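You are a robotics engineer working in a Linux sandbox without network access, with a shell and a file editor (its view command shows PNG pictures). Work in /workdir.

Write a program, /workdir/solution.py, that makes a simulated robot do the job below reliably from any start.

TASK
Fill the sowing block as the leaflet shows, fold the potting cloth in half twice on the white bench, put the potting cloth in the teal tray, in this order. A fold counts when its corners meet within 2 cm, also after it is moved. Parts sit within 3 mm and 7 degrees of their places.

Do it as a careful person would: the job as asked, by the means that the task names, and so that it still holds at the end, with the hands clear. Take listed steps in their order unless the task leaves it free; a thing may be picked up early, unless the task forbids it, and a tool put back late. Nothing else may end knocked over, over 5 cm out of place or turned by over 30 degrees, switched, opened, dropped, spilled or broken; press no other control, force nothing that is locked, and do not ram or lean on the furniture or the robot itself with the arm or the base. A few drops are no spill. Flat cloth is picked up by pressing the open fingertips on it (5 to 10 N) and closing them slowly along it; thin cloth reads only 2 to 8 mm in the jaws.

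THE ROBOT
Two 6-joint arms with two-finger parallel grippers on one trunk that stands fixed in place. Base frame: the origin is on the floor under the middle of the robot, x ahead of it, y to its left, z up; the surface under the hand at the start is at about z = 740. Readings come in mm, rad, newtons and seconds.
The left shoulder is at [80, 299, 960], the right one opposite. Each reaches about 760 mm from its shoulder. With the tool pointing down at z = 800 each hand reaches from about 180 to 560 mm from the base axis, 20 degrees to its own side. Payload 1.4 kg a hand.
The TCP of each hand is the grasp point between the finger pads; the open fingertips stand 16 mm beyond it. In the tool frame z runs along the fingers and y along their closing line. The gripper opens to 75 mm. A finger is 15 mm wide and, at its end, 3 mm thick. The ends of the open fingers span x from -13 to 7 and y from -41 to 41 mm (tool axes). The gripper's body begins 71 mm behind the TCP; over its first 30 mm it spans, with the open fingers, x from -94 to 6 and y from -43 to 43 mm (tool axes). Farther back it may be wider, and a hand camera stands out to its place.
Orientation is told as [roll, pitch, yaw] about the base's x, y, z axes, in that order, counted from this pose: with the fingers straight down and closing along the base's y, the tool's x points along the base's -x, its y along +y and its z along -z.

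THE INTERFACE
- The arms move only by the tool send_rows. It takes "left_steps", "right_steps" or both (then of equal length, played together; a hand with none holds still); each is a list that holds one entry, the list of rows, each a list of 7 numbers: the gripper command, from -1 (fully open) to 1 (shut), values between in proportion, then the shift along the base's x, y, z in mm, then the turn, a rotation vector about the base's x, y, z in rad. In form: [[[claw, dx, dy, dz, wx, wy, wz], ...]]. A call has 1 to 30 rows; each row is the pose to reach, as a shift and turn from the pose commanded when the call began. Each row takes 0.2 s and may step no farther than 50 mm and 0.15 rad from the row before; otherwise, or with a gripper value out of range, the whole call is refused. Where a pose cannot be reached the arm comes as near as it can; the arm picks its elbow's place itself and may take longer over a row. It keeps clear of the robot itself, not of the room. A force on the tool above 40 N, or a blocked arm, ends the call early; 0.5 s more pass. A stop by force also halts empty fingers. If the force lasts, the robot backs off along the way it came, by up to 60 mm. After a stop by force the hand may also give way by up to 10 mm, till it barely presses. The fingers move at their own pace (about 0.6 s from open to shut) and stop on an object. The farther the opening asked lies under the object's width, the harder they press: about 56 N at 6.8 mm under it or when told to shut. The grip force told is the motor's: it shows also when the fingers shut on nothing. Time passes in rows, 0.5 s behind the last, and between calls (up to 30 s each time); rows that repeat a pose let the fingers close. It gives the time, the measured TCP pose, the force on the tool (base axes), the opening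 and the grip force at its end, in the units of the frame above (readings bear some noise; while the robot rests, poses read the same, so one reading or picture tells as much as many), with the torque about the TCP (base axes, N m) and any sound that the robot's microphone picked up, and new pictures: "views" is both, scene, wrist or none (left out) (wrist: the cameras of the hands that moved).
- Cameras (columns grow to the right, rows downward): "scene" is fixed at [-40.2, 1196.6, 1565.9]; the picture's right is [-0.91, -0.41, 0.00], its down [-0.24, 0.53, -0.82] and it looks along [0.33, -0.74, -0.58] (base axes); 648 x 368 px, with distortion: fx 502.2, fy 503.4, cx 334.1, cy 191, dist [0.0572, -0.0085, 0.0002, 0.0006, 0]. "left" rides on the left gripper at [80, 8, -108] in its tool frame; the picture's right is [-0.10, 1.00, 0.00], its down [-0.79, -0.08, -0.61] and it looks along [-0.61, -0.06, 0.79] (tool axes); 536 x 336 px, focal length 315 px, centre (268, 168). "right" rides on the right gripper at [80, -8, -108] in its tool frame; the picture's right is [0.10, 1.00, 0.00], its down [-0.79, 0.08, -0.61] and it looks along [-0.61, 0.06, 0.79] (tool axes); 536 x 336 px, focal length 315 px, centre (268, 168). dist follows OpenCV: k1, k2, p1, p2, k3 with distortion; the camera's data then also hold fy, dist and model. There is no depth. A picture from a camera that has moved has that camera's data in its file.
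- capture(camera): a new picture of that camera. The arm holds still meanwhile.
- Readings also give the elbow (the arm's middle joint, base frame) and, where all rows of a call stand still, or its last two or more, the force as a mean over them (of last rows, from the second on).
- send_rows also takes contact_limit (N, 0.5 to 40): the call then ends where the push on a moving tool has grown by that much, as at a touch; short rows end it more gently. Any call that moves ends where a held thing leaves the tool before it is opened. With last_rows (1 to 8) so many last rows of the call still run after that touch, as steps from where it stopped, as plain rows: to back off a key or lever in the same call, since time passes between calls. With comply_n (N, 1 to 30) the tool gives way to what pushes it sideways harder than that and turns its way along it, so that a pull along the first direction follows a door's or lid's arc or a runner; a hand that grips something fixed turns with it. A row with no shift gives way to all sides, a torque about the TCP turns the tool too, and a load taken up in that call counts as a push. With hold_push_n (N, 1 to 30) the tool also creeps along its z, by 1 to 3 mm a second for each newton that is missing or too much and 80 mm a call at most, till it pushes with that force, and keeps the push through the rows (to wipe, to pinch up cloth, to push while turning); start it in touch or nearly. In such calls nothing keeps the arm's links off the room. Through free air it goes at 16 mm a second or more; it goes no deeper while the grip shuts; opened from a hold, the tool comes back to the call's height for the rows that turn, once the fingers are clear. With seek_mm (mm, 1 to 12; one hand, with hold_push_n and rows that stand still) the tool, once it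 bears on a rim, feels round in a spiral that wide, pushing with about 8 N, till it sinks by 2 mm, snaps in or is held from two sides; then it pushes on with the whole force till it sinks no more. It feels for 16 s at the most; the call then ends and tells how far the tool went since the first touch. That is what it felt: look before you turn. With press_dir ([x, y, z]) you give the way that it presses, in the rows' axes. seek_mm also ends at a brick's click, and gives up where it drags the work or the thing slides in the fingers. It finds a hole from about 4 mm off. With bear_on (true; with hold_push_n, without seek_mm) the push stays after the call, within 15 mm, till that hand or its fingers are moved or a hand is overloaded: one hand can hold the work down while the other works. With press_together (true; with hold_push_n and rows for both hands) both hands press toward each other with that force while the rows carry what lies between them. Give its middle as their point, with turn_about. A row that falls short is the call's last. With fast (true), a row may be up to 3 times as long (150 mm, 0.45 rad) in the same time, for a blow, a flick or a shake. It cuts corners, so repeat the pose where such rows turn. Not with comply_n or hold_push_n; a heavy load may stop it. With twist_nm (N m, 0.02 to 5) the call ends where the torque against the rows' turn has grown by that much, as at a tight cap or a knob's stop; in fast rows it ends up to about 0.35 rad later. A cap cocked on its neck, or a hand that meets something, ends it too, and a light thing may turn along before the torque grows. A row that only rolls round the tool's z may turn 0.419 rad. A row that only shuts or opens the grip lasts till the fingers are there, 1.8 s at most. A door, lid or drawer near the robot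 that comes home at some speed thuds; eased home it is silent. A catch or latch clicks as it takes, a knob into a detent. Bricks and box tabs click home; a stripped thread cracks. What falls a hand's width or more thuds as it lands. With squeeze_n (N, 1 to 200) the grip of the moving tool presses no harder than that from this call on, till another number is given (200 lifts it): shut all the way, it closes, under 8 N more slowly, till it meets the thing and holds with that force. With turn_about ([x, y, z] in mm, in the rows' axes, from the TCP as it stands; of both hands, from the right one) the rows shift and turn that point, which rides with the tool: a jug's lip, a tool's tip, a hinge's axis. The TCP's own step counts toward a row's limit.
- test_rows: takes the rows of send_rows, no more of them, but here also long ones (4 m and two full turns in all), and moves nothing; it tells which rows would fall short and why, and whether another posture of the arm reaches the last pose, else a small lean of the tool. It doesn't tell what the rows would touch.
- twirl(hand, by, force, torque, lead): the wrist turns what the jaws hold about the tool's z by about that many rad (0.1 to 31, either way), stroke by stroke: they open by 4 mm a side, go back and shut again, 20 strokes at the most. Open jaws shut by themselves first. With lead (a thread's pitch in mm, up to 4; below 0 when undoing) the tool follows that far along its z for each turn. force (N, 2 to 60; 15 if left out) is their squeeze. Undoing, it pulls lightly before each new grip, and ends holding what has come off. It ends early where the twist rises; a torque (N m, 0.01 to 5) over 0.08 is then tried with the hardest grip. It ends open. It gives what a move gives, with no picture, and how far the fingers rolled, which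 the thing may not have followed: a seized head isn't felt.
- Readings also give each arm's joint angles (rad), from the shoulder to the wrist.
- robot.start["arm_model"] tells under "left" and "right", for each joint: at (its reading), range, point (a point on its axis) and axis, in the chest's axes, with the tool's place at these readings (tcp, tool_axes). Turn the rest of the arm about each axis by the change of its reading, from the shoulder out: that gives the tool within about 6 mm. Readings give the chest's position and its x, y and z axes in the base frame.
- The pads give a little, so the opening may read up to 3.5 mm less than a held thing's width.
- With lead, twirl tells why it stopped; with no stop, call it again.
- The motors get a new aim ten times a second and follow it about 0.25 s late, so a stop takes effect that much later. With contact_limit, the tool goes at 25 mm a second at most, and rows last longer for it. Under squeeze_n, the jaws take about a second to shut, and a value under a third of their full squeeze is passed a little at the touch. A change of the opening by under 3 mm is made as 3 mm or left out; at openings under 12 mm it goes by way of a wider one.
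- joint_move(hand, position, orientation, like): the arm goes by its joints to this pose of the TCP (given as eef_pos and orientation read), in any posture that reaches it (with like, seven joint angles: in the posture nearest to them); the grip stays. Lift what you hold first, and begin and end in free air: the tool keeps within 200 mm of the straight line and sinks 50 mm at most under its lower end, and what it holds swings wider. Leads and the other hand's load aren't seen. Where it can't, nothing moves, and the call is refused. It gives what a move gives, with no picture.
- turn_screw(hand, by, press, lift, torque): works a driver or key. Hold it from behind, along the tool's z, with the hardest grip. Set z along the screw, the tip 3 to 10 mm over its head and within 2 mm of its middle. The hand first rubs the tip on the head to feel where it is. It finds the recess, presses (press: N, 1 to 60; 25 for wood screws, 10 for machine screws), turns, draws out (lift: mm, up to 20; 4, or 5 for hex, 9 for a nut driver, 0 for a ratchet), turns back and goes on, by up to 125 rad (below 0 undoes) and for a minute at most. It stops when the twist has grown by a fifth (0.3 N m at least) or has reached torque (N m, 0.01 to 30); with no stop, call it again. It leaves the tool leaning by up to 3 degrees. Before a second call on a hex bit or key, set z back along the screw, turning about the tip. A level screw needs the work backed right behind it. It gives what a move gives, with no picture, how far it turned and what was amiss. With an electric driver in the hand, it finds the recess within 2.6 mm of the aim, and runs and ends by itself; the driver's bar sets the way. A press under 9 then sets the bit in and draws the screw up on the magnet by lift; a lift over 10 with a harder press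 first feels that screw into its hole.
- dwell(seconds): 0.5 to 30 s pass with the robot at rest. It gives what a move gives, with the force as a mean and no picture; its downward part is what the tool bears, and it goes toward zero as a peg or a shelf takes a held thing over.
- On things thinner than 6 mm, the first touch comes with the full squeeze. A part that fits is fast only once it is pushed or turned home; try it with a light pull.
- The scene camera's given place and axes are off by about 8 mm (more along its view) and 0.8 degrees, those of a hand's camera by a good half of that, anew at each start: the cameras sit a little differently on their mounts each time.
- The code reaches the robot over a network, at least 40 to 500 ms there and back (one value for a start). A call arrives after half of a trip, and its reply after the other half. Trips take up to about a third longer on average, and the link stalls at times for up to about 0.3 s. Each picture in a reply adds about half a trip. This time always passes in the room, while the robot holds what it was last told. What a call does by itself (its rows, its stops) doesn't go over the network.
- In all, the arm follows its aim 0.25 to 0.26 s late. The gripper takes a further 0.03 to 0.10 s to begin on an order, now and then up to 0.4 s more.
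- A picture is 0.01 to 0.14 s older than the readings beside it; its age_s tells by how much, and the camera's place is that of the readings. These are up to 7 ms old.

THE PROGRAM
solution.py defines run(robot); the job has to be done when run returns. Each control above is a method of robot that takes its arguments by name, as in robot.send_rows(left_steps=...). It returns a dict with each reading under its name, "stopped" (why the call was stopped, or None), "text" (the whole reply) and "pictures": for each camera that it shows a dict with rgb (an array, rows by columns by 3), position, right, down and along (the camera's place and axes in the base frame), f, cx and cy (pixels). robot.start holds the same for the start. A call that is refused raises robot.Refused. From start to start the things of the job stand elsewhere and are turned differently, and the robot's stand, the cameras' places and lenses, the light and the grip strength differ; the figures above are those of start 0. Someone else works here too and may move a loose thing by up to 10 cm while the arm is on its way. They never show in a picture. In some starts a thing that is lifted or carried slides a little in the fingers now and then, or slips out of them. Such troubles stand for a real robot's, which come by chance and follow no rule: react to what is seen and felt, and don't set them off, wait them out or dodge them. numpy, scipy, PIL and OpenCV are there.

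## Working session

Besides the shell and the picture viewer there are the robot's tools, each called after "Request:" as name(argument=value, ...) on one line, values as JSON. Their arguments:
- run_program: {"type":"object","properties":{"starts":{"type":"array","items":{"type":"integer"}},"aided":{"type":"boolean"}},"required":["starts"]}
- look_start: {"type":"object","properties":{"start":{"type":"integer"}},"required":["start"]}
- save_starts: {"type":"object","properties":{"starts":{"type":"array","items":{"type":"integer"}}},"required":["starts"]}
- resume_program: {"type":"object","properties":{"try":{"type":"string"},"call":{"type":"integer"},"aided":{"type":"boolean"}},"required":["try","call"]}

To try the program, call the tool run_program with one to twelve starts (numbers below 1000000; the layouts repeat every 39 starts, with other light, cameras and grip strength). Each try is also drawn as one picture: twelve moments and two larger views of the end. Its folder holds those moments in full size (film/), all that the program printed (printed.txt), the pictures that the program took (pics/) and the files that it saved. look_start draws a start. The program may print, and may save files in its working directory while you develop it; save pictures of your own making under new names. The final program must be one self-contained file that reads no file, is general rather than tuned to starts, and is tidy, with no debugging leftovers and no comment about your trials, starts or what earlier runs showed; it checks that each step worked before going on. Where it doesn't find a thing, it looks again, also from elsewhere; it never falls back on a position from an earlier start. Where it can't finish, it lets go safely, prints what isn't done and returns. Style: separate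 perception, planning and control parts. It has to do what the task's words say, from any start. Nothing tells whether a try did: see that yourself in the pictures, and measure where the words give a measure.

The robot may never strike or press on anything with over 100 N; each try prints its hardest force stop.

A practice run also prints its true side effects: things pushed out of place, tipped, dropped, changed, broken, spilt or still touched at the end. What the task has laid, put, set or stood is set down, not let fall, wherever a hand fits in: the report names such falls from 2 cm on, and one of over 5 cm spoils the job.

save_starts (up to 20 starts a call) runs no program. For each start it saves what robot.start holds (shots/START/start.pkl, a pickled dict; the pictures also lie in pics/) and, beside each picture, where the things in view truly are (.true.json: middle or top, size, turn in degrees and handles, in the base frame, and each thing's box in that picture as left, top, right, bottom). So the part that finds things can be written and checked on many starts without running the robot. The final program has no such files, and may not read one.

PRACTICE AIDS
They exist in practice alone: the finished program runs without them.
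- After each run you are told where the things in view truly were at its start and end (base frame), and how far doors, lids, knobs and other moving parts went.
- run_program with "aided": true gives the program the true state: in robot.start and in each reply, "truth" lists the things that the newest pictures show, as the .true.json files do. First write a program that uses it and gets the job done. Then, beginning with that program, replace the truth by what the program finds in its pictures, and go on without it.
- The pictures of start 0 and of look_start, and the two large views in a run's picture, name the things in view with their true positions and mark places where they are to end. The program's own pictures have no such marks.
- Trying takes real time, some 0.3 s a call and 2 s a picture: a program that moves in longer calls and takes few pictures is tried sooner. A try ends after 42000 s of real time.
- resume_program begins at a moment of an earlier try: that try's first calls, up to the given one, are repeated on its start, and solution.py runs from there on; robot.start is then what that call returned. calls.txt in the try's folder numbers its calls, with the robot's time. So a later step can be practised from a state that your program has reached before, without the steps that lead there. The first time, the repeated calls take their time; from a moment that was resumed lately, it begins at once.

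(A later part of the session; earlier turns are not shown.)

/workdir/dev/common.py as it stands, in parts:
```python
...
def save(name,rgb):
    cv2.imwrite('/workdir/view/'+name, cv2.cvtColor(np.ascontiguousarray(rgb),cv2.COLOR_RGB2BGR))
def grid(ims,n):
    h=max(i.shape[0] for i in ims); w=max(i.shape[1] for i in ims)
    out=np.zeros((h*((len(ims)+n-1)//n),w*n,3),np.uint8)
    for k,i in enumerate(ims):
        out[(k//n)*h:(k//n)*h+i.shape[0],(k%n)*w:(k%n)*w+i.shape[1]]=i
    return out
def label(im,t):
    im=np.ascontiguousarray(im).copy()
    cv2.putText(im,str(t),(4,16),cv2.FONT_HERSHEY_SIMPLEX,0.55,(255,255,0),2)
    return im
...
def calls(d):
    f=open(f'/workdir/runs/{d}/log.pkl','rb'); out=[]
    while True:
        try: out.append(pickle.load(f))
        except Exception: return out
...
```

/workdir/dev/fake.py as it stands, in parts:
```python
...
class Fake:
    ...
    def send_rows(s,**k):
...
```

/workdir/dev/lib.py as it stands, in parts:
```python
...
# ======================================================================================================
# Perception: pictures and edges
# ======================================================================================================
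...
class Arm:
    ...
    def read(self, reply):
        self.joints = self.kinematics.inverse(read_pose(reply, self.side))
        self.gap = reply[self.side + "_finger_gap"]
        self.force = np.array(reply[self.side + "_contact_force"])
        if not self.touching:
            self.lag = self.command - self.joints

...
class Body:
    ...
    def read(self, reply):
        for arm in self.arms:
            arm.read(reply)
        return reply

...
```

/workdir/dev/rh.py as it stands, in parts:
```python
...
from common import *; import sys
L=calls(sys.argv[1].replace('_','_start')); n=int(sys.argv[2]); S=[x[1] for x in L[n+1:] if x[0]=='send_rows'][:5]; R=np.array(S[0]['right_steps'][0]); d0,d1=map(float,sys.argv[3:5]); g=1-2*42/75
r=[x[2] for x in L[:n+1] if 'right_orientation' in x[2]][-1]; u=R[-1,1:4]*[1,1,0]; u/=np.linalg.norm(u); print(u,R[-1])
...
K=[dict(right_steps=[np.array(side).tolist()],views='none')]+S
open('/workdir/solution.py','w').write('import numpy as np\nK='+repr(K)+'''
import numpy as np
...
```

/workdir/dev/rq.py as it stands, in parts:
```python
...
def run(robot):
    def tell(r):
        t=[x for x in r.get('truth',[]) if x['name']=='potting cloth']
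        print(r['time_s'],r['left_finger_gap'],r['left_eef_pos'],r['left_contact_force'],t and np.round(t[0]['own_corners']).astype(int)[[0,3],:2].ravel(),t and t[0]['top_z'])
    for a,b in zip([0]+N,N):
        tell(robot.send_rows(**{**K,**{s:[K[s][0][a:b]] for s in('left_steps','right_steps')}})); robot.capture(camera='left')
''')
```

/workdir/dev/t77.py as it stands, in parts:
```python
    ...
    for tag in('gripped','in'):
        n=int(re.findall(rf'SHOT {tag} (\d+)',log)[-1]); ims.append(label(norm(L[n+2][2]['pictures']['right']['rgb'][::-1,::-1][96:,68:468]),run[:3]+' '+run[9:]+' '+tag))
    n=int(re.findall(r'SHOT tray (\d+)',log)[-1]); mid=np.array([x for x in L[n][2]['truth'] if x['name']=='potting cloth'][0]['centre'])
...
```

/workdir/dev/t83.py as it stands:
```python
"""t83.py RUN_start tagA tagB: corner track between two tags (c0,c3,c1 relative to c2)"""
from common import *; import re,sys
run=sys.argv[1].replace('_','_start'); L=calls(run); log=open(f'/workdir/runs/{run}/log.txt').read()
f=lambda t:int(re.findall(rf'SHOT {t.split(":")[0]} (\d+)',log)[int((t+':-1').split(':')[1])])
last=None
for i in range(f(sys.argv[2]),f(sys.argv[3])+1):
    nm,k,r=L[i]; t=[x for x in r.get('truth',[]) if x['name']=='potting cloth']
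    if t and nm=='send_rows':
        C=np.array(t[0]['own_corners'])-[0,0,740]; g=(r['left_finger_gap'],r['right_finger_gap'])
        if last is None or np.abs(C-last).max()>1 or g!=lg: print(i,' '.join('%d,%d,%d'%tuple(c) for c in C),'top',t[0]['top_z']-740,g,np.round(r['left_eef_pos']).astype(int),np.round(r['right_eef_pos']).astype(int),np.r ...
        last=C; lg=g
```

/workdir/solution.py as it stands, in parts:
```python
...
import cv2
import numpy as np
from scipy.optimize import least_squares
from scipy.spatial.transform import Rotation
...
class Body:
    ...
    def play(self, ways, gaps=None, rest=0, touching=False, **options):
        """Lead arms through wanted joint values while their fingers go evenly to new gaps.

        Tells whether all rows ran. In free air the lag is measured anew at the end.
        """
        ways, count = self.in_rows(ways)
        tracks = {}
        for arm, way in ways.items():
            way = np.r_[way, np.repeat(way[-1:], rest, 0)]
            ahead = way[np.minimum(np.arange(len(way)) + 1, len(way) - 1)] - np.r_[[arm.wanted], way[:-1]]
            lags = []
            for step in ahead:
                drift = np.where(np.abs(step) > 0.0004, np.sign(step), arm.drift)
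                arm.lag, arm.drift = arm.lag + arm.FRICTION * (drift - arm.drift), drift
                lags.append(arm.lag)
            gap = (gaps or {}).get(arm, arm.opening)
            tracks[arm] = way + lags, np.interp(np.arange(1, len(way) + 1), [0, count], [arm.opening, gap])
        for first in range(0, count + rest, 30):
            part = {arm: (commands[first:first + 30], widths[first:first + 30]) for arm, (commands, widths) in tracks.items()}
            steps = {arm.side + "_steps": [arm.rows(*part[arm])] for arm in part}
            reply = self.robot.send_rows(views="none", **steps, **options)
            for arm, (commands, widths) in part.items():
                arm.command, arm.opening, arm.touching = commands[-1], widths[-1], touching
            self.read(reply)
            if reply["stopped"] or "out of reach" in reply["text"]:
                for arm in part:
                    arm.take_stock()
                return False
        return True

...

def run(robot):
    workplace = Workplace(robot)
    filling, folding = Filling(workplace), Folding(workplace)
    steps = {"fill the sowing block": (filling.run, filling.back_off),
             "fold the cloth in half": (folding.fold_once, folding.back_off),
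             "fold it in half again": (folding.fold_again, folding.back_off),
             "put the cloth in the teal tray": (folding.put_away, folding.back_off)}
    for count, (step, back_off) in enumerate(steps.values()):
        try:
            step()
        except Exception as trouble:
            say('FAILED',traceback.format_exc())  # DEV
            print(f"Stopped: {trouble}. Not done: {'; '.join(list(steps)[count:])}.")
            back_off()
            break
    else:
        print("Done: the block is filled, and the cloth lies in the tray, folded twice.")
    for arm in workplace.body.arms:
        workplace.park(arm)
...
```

```bash
cd /workdir/dev; cat t76.py | head -20; python3 t83.py 082_55 press pinched | cut -c1-150; python3 t83.py 082_172 press pinched | cut -c1-150; cat > t90.py <<'E'
"""t90.py RUN_start,... tags: both wrist pictures at these tags"""
from common import *; import re,sys
ims=[]
for run in sys.argv[1].split(','):
    run=run.replace('_','_start'); log=open(f'/workdir/runs/{run}/log.txt').read(); L=calls(run)
    for tag in sys.argv[2].split(','):
        tag,_,k=tag.partition(':'); n=int(re.findall(rf'SHOT {tag} (\d+)',log)[int(k or 0)])
        for j,s in((1,'left'),(2,'right')):
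            im=L[n+j][2]['pictures'][s]['rgb'][::-1,::-1][96:,68:468].astype(float); ims.append(label((im*170/np.percentile(im,80)).clip(0,255).astype(np.uint8),f'{run[:3]} {run[9:]} {tag} {s}'))
save('a.png',grid(ims,4))
E
python3 t90.py 082_55,082_172,082_211,067_55 press,pinched
```

```text
"""t76.py RUNS : haul grip relative to the true corners, and the outcome"""
from common import *; import re,sys,glob,os
os.chdir('/tmp'); sys.path.insert(0,'/workdir/dev'); from lib import *
rows=[]
for R in sys.argv[1].split(','):
  for d in sorted(glob.glob(f'/workdir/runs/{R}_start*')):
    run=d.split('/')[-1]; log=open(d+'/log.txt').read()
    if 'SHOT gripped' not in log or 'SHOT tray' not in log: continue
    L=calls(run); cal=pickle.load(open(d+'/cal.pkl','rb')); rig=Rig(L[0][2],'right'); rig.errors,rig.mount=cal['rigs']['right']
    b=int(re.findall(r'SHOT gripped (\d+)',log)[-1]); t=int(re.findall(r'SHOT tray (\d+)',log)[-1])
    a=[i for i in range(b) if abs(L[i][2].get('right_finger_gap',0)-42)<3][-1]
    def C(i):
        while True:
            t=[x for x in L[i][2].get('truth',[]) if x['name']=='potting cloth']
            if t: return np.array(t[0]['own_corners']),t[0]['top_z']-740
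            i-=1
    def tips(i):
        r=L[i][2]; T=rig.tool(rig.kinematics.inverse(read_pose(r,'right'))); P=apply(T,np.array([[0,s*r['right_finger_gap']/2,16] for s in(1,-1)])); return P[np.argsort(P[:,2])],T
    (c,top),(e,_),(f,_)=C(a),C(b),C(t); P,T=tips(a); u=(P[1]-P[0])*[1,1,0]; u/=np.linalg.norm(u); A=np.array([u,np.cross(UP,u),UP]); Q,T2=tips(b-1)
    n=lambda v:'%4.0f,%3.0f,%2.0f'%tuple(A@v); g=L[b-1][2]['right_finger_gap']
118 359,-66,2 640,-130,1 645,-128,3 356,-68,17 top 25.0 (10.2, 2.2) [357 -69 759] [ 342 -201  761] [-3.  0. 15.] [-0.  2. 13.]
119 353,-68,1 640,-130,1 645,-128,3 348,-67,16 top 21.0 (23.5, 2.2) [354 -69 760] [ 342 -201  761] [ 0.  1. 14.] [-1.  2. 15.]
120 361,-71,1 640,-130,1 645,-128,3 359,-69,17 top 25.0 (10.2, 2.2) [360 -70 759] [ 342 -201  761] [-3.  1. 16.] [-0.  2. 13.]
121 359,-71,1 640,-129,1 645,-128,2 354,-68,16 top 23.0 (23.5, 2.2) [359 -71 759] [ 342 -201  761] [-1. -0. 11.] [-0.  2. 15.]
122 364,-72,1 640,-130,1 645,-128,3 363,-70,17 top 25.0 (10.0, 2.2) [363 -71 759] [ 342 -201  761] [-2.  1. 15.] [-1.  2. 14.]
123 363,-73,1 639,-129,1 645,-128,2 359,-69,16 top 23.0 (23.5, 2.2) [362 -72 759] [ 342 -201  761] [ 0. -0. 11.] [-1.  2. 14.]
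124 367,-74,1 639,-129,1 645,-128,2 365,-70,17 top 25.0 (10.5, 2.2) [366 -71 759] [ 342 -201  761] [-3.  1. 14.] [-1.  2. 13.]
125 368,-75,3 640,-129,1 645,-128,2 365,-70,18 top 26.0 (10.2, 2.2) [367 -74 763] [ 344 -199  766] [ 1. -0.  1.] [ 0. -0.  0.]
126 334,-72,1 640,-129,1 645,-128,2 361,-67,32 top 39.0 (10.0, 2.2) [361 -72 778] [ 349 -194  782] [ 0. -0. -0.] [ 0. -0. -0.]
114 358,-58,3 629,-129,1 620,-100,1 357,-60,7 top 30.0 (4.2, 3.4) [354 -58 760] [ 330 -186  762] [-2.  0. 16.] [-1.  2. 15.]
115 359,-62,5 629,-129,1 620,-100,1 357,-64,9 top 32.0 (3.8, 3.0) [355 -64 764] [ 330 -185  767] [ 1. -2. -1.] [ 3.  1. -1.]
116 361,-57,20 631,-129,1 622,-100,1 360,-59,23 top 47.0 (3.8, 3.0) [358 -59 779] [ 339 -179  781] [-2. -0.  0.] [ 0. -0. -1.]
```

View /workdir/view/a.png

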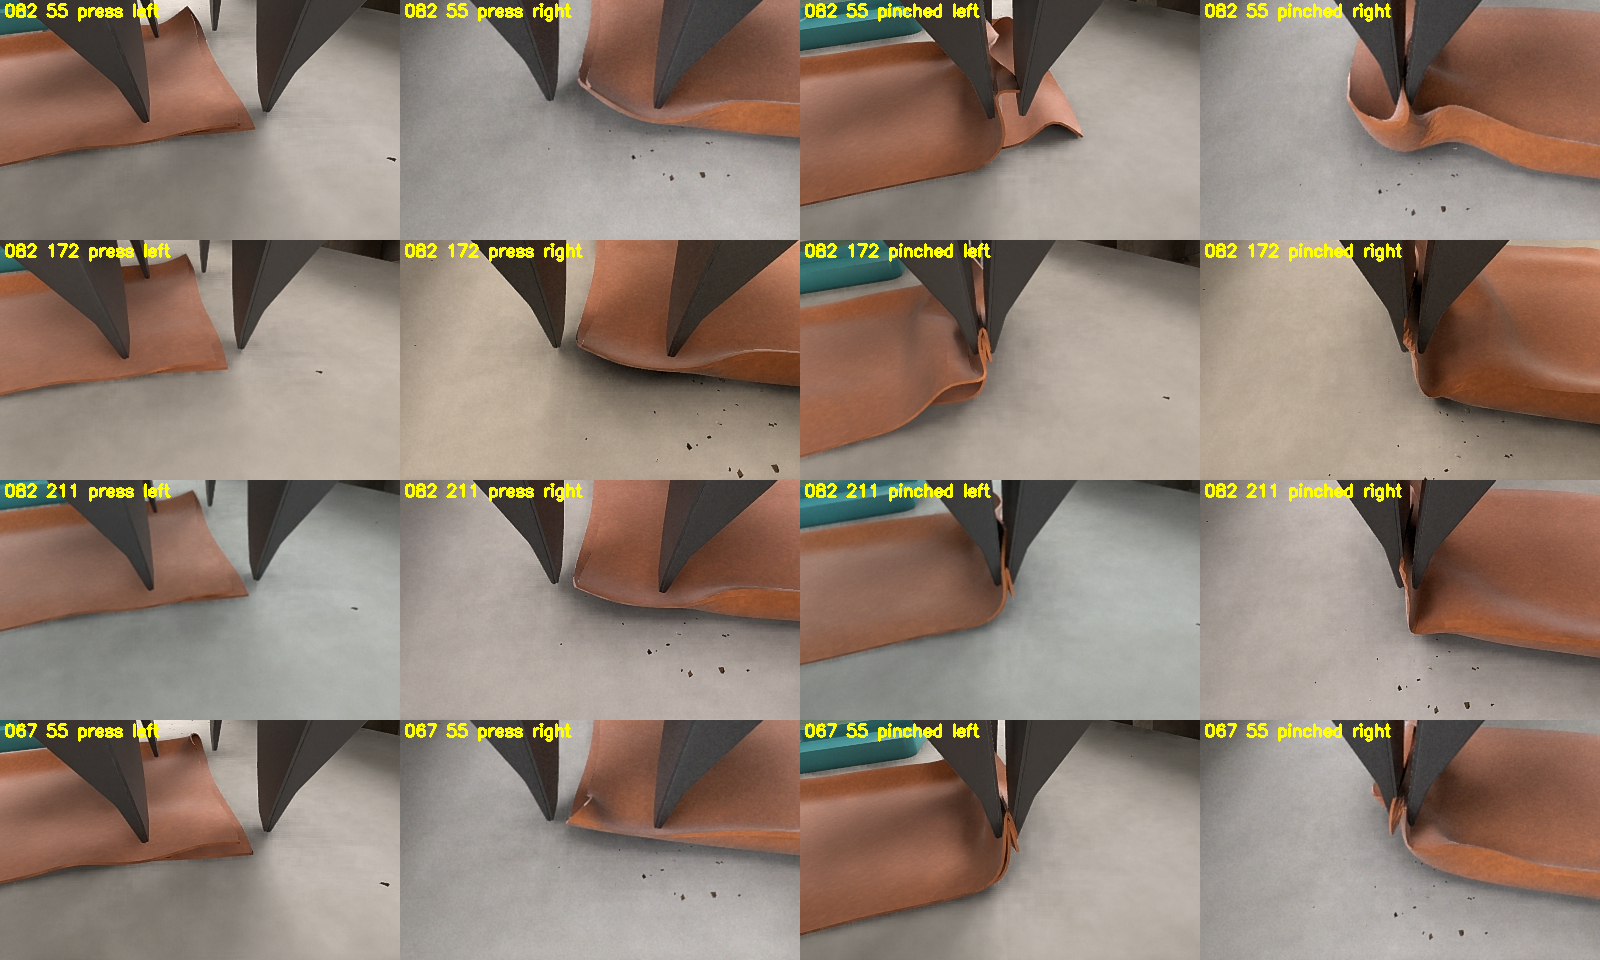

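```bash
cd /workdir/dev; python3 t74.py 066,067,068,082 2>&1 | cut -c1-150 | tail -50; cat > rd.py <<'E'
"""rd.py RUN call dx dy gap: first-fold pinch from the hover at this call, shifted"""
from common import *; import sys
L=calls(sys.argv[1].replace('_','_start')); n=int(sys.argv[2]); S=[x[1] for x in L[n+1:] if x[0]=='send_rows'][:5]; dx,dy,gap=map(float,sys.argv[3:6]); g=1-2*gap/75
side={s:[[[g,dx*a,dy*a*(s[0]=='l'),z,0,0,0] for a,z in((0,8),(1,8),(1,8),(1,4),(1,0),(1,0))]] for s in('left_steps','right_steps')}
for k in S:
    for s in side:
        for r in k[s][0]: r[0]=max(r[0],g)
open('/workdir/solution.py','w').write('import numpy as np\nK='+repr([side]+S)+'''
def run(robot):
    C0=None
    for k in K:
        r=robot.send_rows(**{**k,'views':'wrist'}); t=[x for x in r.get('truth',[]) if x['name']=='potting cloth']; C=np.array(t[0]['own_corners']); C0=C if C0 is None else C0
        print(r['left_finger_gap'],r['left_eef_pos'][:2],(C-C0)[:,0].round().astype(int).tolist(),end=' | ')
''')
E
python3 rd.py 065_2 50 2 0 44
```

```text
066_start2    out -11.0 in0 36.6,-15.5 in3 30.3,-13.1 dz  1.3 z03  -2| D   1,  0 z  -4 3.9
082_start23   out  -8.0 in0 39.5,-13.4 in3 30.5,-13.9 dz  1.6 z03  -2| D   0,  0 z -30 4.0
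066_start211  out  -8.5 in0 38.5,-15.4 in3 31.0,-12.3 dz  1.5 z03  -2| D   1,  0 z -29 8.3 3.2 3.2
066_start13   out  -9.6 in0 38.0,-15.2 in3 31.5,-12.0 dz  1.1 z03  -2| D   0,  0 z -10 3.1 3.1 3.1
082_start250  out -10.4 in0 37.8,-13.6 in3 31.8,-13.6 dz  1.7 z03   0| D   0,  0 z  -5 3.7
082_start2    out -10.4 in0 37.1,-14.9 in3 32.0,-12.0 dz  1.2 z03  -2| D   2,  0 z  -4 6.0
082_start11   out  -6.4 in0 40.4,-14.0 in3 32.2,-13.2 dz  1.2 z03  -2| D  -0,  1 z -30 8.8 3.1
067_start2    out  -8.6 in0 38.6,-15.7 in3 32.5, -9.7 dz  1.1 z03  -3| D   0,  0 z -10 8.1 3.4
067_start211  out  -9.6 in0 38.4,-14.8 in3 32.7,-12.0 dz  1.5 z03  -2| D   1,  0 z  -4 6.4 5.9
066_start23   out  -7.4 in0 39.0,-16.3 in3 32.7,-10.6 dz  1.4 z03  -2| D   1,  2 z -28 7.6 7.9 9.0
082_start16   out  -7.7 in0 38.2,-13.0 in3 32.8,-12.5 dz  1.5 z03  -2| D  -0,  1 z -14 8.9 3.5
066_start133  out  -8.0 in0 39.0,-15.5 in3 32.8,-12.0 dz  1.4 z03  -2| D  -1, -0 z -28 9.5 5.5
082_start55   out  -8.2 in0 39.3,-13.5 in3 33.0,-12.8 dz  1.6 z03  -2| D   1,  1 z -31 10.2 10.2 10.0
082_start211  out  -6.8 in0 39.8,-15.0 in3 33.3,-13.4 dz  1.5 z03  -2| D  -0,  1 z -30 9.2 2.9 2.9
067_start250  out  -6.9 in0 41.1,-17.3 in3 33.4,-12.3 dz  1.6 z03  -2| D   1,  1 z -30 4.8
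066_start55   out  -6.9 in0 41.5,-16.4 in3 33.6,-11.8 dz  1.6 z03  -4| D   2,  1 z -29 4.0 4.0
067_start11   out  -7.5 in0 40.1,-15.6 in3 33.9,-13.0 dz  1.2 z03  -2| D   3, -2 z  -4 7.0 6.0
082_start13   out  -8.9 in0 39.0,-12.4 in3 33.9,-11.8 dz  1.2 z03  -2| D  -0,  2 z  -3 9.0 8.1 8.5
066_start94   out  -5.7 in0 42.0,-14.8 in3 33.9,-11.8 dz  1.5 z03  -2| D  -0,  1 z -30 4.2
066_start12   out  -8.7 in0 39.7,-15.8 in3 34.0,-11.6 dz  1.4 z03  -2| D   2, -2 z  -5 3.9 3.9
067_start13   out -10.2 in0 38.3,-13.8 in3 34.0, -9.1 dz  1.1 z03  -2| D   1,  0 z  -6 7.0 4.2
067_start133  out  -7.1 in0 41.1,-14.5 in3 34.1,-10.9 dz  1.6 z03  -2| D   2,  1 z -28 8.8 9.5 3.0
066_start16   out  -5.7 in0 40.1,-14.7 in3 34.2,-10.9 dz  1.6 z03  -2| D  -0,  1 z  -5 6.2
082_start12   out  -6.5 in0 40.2,-11.0 in3 34.3,-11.6 dz  1.2 z03  -2| D   0,  0 z -29 6.5 3.0
066_start250  out  -7.6 in0 40.7,-16.0 in3 34.3,-12.7 dz  1.7 z03  -2| D   2,  0 z -30 9.7 4.1 4.1
066_start11   out  -7.9 in0 39.4,-16.7 in3 34.3,-12.8 dz  1.3 z03  -2| D   0, -1 z  -5 3.9
068_start21   out  -7.9 in0 40.6,-15.6 in3 34.6,-13.7 dz  1.5 z03  -2| D   0,  0 z -30 3.7
067_start55   out  -9.8 in0 38.6,-16.1 in3 34.6,-11.8 dz  1.4 z03  -2| D  -0,  1 z  -3 4.0
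068_start18   out  -4.8 in0 43.4,-16.9 in3 34.7,-11.9 dz  1.4 z03  -2| D   0,  0 z -30 8.5 3.2
067_start23   out  -7.1 in0 39.3,-14.9 in3 34.9,-11.4 dz  1.6 z03  -2| D   0,  0 z  -4 4.3 4.3
082_start94   out  -7.3 in0 40.3,-16.3 in3 35.0,-12.7 dz  1.5 z03  -2| D   0, -1 z  -4 7.0 7.4 4.5
068_start15   out  -5.4 in0 43.2,-18.1 in3 35.1,-12.3 dz  1.4 z03  -2| D  -1,  2 z -13 9.8 7.7 8.0
068_start19   out  -6.6 in0 39.9,-19.3 in3 35.1,-13.9 dz  1.5 z03  -2| D   0,  0 z  -2 4.4 4.4 4.4
082_start133  out  -9.7 in0 38.8,-13.3 in3 35.2,-11.0 dz  1.5 z03  -2| D   1,  0 z -20 6.8 9.0 9.5
066_start172  out  -5.7 in0 41.4,-15.1 in3 35.2,-11.7 dz  1.5 z03  -2| D   0,  0 z  -3 6.8 6.5 5.3
067_start12   out  -4.8 in0 41.6,-13.5 in3 35.4,-12.4 dz  1.5 z03  -2| D   1,  1 z -30 8.5 3.2
067_start94   out  -5.8 in0 42.8,-15.7 in3 35.5,-12.7 dz  1.5 z03  -2| D  -1,  1 z -31 10.9 9.6 9.6
067_start172  out  -6.9 in0 41.4,-17.2 in3 35.8,-12.6 dz  1.6 z03  -2| D   1, -1 z  -4 6.8 6.5 6.1
082_start172  out  -8.4 in0 39.8,-16.2 in3 36.0,-13.0 dz  1.6 z03  -2| D  21,-24 z  -4 4.2
068_start9    out  -7.3 in0 40.9,-17.4 in3 36.0,-13.3 dz  1.5 z03  -2| D   0,  0 z  -2 6.6 6.5 4.2
068_start5    out  -4.5 in0 43.2,-17.8 in3 36.9,-12.1 dz  1.6 z03  -2| D  -0,  2 z  -3 5.8
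068_start17   out  -4.7 in0 42.5,-14.7 in3 37.0,-10.3 dz  1.6 z03  -2| D  -0,  1 z  -4 4.3
068_start1    out  -3.5 in0 42.5,-18.0 in3 37.7,-13.9 dz  1.3 z03  -2| D  -1, -0 z  -5 7.4 7.6 8.2
068_start0    out  -1.9 in0 44.0,-18.5 in3 37.9,-13.6 dz  1.4 z03  -2| D  -1, -0 z  -4 6.6 4.4
068_start8    out  -4.8 in0 43.6,-17.7 in3 38.1,-13.4 dz  1.9 z03  -2| D  -0,  1 z  -3 6.2 6.0 6.0
068_start3    out  -3.6 in0 42.8,-18.9 in3 38.1,-14.5 dz  1.4 z03  -2| D  -0,  1 z  -4 4.2
067_start16   out  -0.1 in0 47.4,-13.6 in3 42.0,-10.1 dz  1.4 z03  -2| D   4, -3 z  -4 3.8
```

Request:
resume_program(try="065_start2", call=50, aided=true)

```text
start 2: the program ran to its end; ended at 100 s after 6 calls; force stops 0; side effects: potting cloth is still touched; picture: runs/083_start2/film.png
truly, at the start (base frame, mm): sowing block middle [602.0, 335.0, 754.0], turned -88.0 degrees; red seed tube middle [461.0, 261.0, 769.0], turned 18.0 degrees; yellow seed tube middle [381.0, 247.0, 769.0], turned -112.0 degrees; blue seed tube middle [480.0, 395.0, 769.0], turned -179.0 degrees; green seed tube middle [518.0, 515.0, 769.0], turned -113.0 degrees; purple seed tube middle [424.0, 319.0, 769.0], turned -180.0 degrees; soil tamper middle [424.0, 428.0, 775.0], turned -5.0 degrees; dust blower middle [399.0, 518.0, 782.0], turned 89.0 degrees; leaf brush middle [368.0, 426.0, 781.0], turned -34.0 degrees; dropper bottle middle [464.0, 210.0, 780.0], turned 21.0 degrees; seedling dibber middle [325.0, 114.0, 784.0], turned -52.0 degrees; potting cloth middle [538.0, 19.0, 741.0], its own corners [[355.0, 180.0, 742.0], [369.0, -144.0, 741.0], [712.0, -135.0, 741.0], [698.0, 189.0, 741.0]], 100% lying open; white bench top [648.0, 50.0, 740.0], turned -90.0 degrees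; teal tray top [562.0, -343.0, 744.0], turned -69.0 degrees
truly, at the end (base frame, mm): sowing block middle [602.0, 335.0, 754.0], turned -88.0 degrees; red seed tube middle [461.0, 261.0, 769.0], turned 18.0 degrees; yellow seed tube middle [381.0, 247.0, 769.0], turned -112.0 degrees; blue seed tube middle [480.0, 395.0, 769.0], turned -179.0 degrees; green seed tube middle [518.0, 515.0, 769.0], turned -113.0 degrees; purple seed tube middle [424.0, 319.0, 769.0], turned -180.0 degrees; soil tamper middle [424.0, 428.0, 775.0], turned -5.0 degrees; dust blower middle [399.0, 518.0, 782.0], turned 89.0 degrees; leaf brush middle [368.0, 426.0, 781.0], turned -34.0 degrees; dropper bottle middle [464.0, 210.0, 780.0], turned 21.0 degrees; seedling dibber middle [325.0, 114.0, 784.0], turned -52.0 degrees; potting cloth middle [536.0, 20.0, 741.0], its own corners [[371.0, 181.0, 742.0], [387.0, -143.0, 741.0], [695.0, -132.0, 741.0], [672.0, 191.0, 741.0]], 93% lying open; white bench top [648.0, 50.0, 740.0], turned -90.0 degrees; teal tray middle [562.0, -343.0, 752.0], turned -69.0 degrees; sowing leaflet middle [851.0, 305.0, 873.0], turned -89.0 degrees; potted blunt-leaved haworthia middle [928.0, -290.0, 778.0], turned -95.0 degrees
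43.9 [528.7, 145.5] [0, 0, 0, 0] | 43.9 [526.6, 147.5] [0, 1, 0, 0] | 43.9 [525.5, 147.5] [0, 0, 0, 0] | 16.1 [525.6, 148.0] [14, 14, -14, -14] | 16.1 [526.3, 148.1] [14, 14, -15, -14] | 2.6 [527.4, 148.7] [16, 18, -17, -26] |
```

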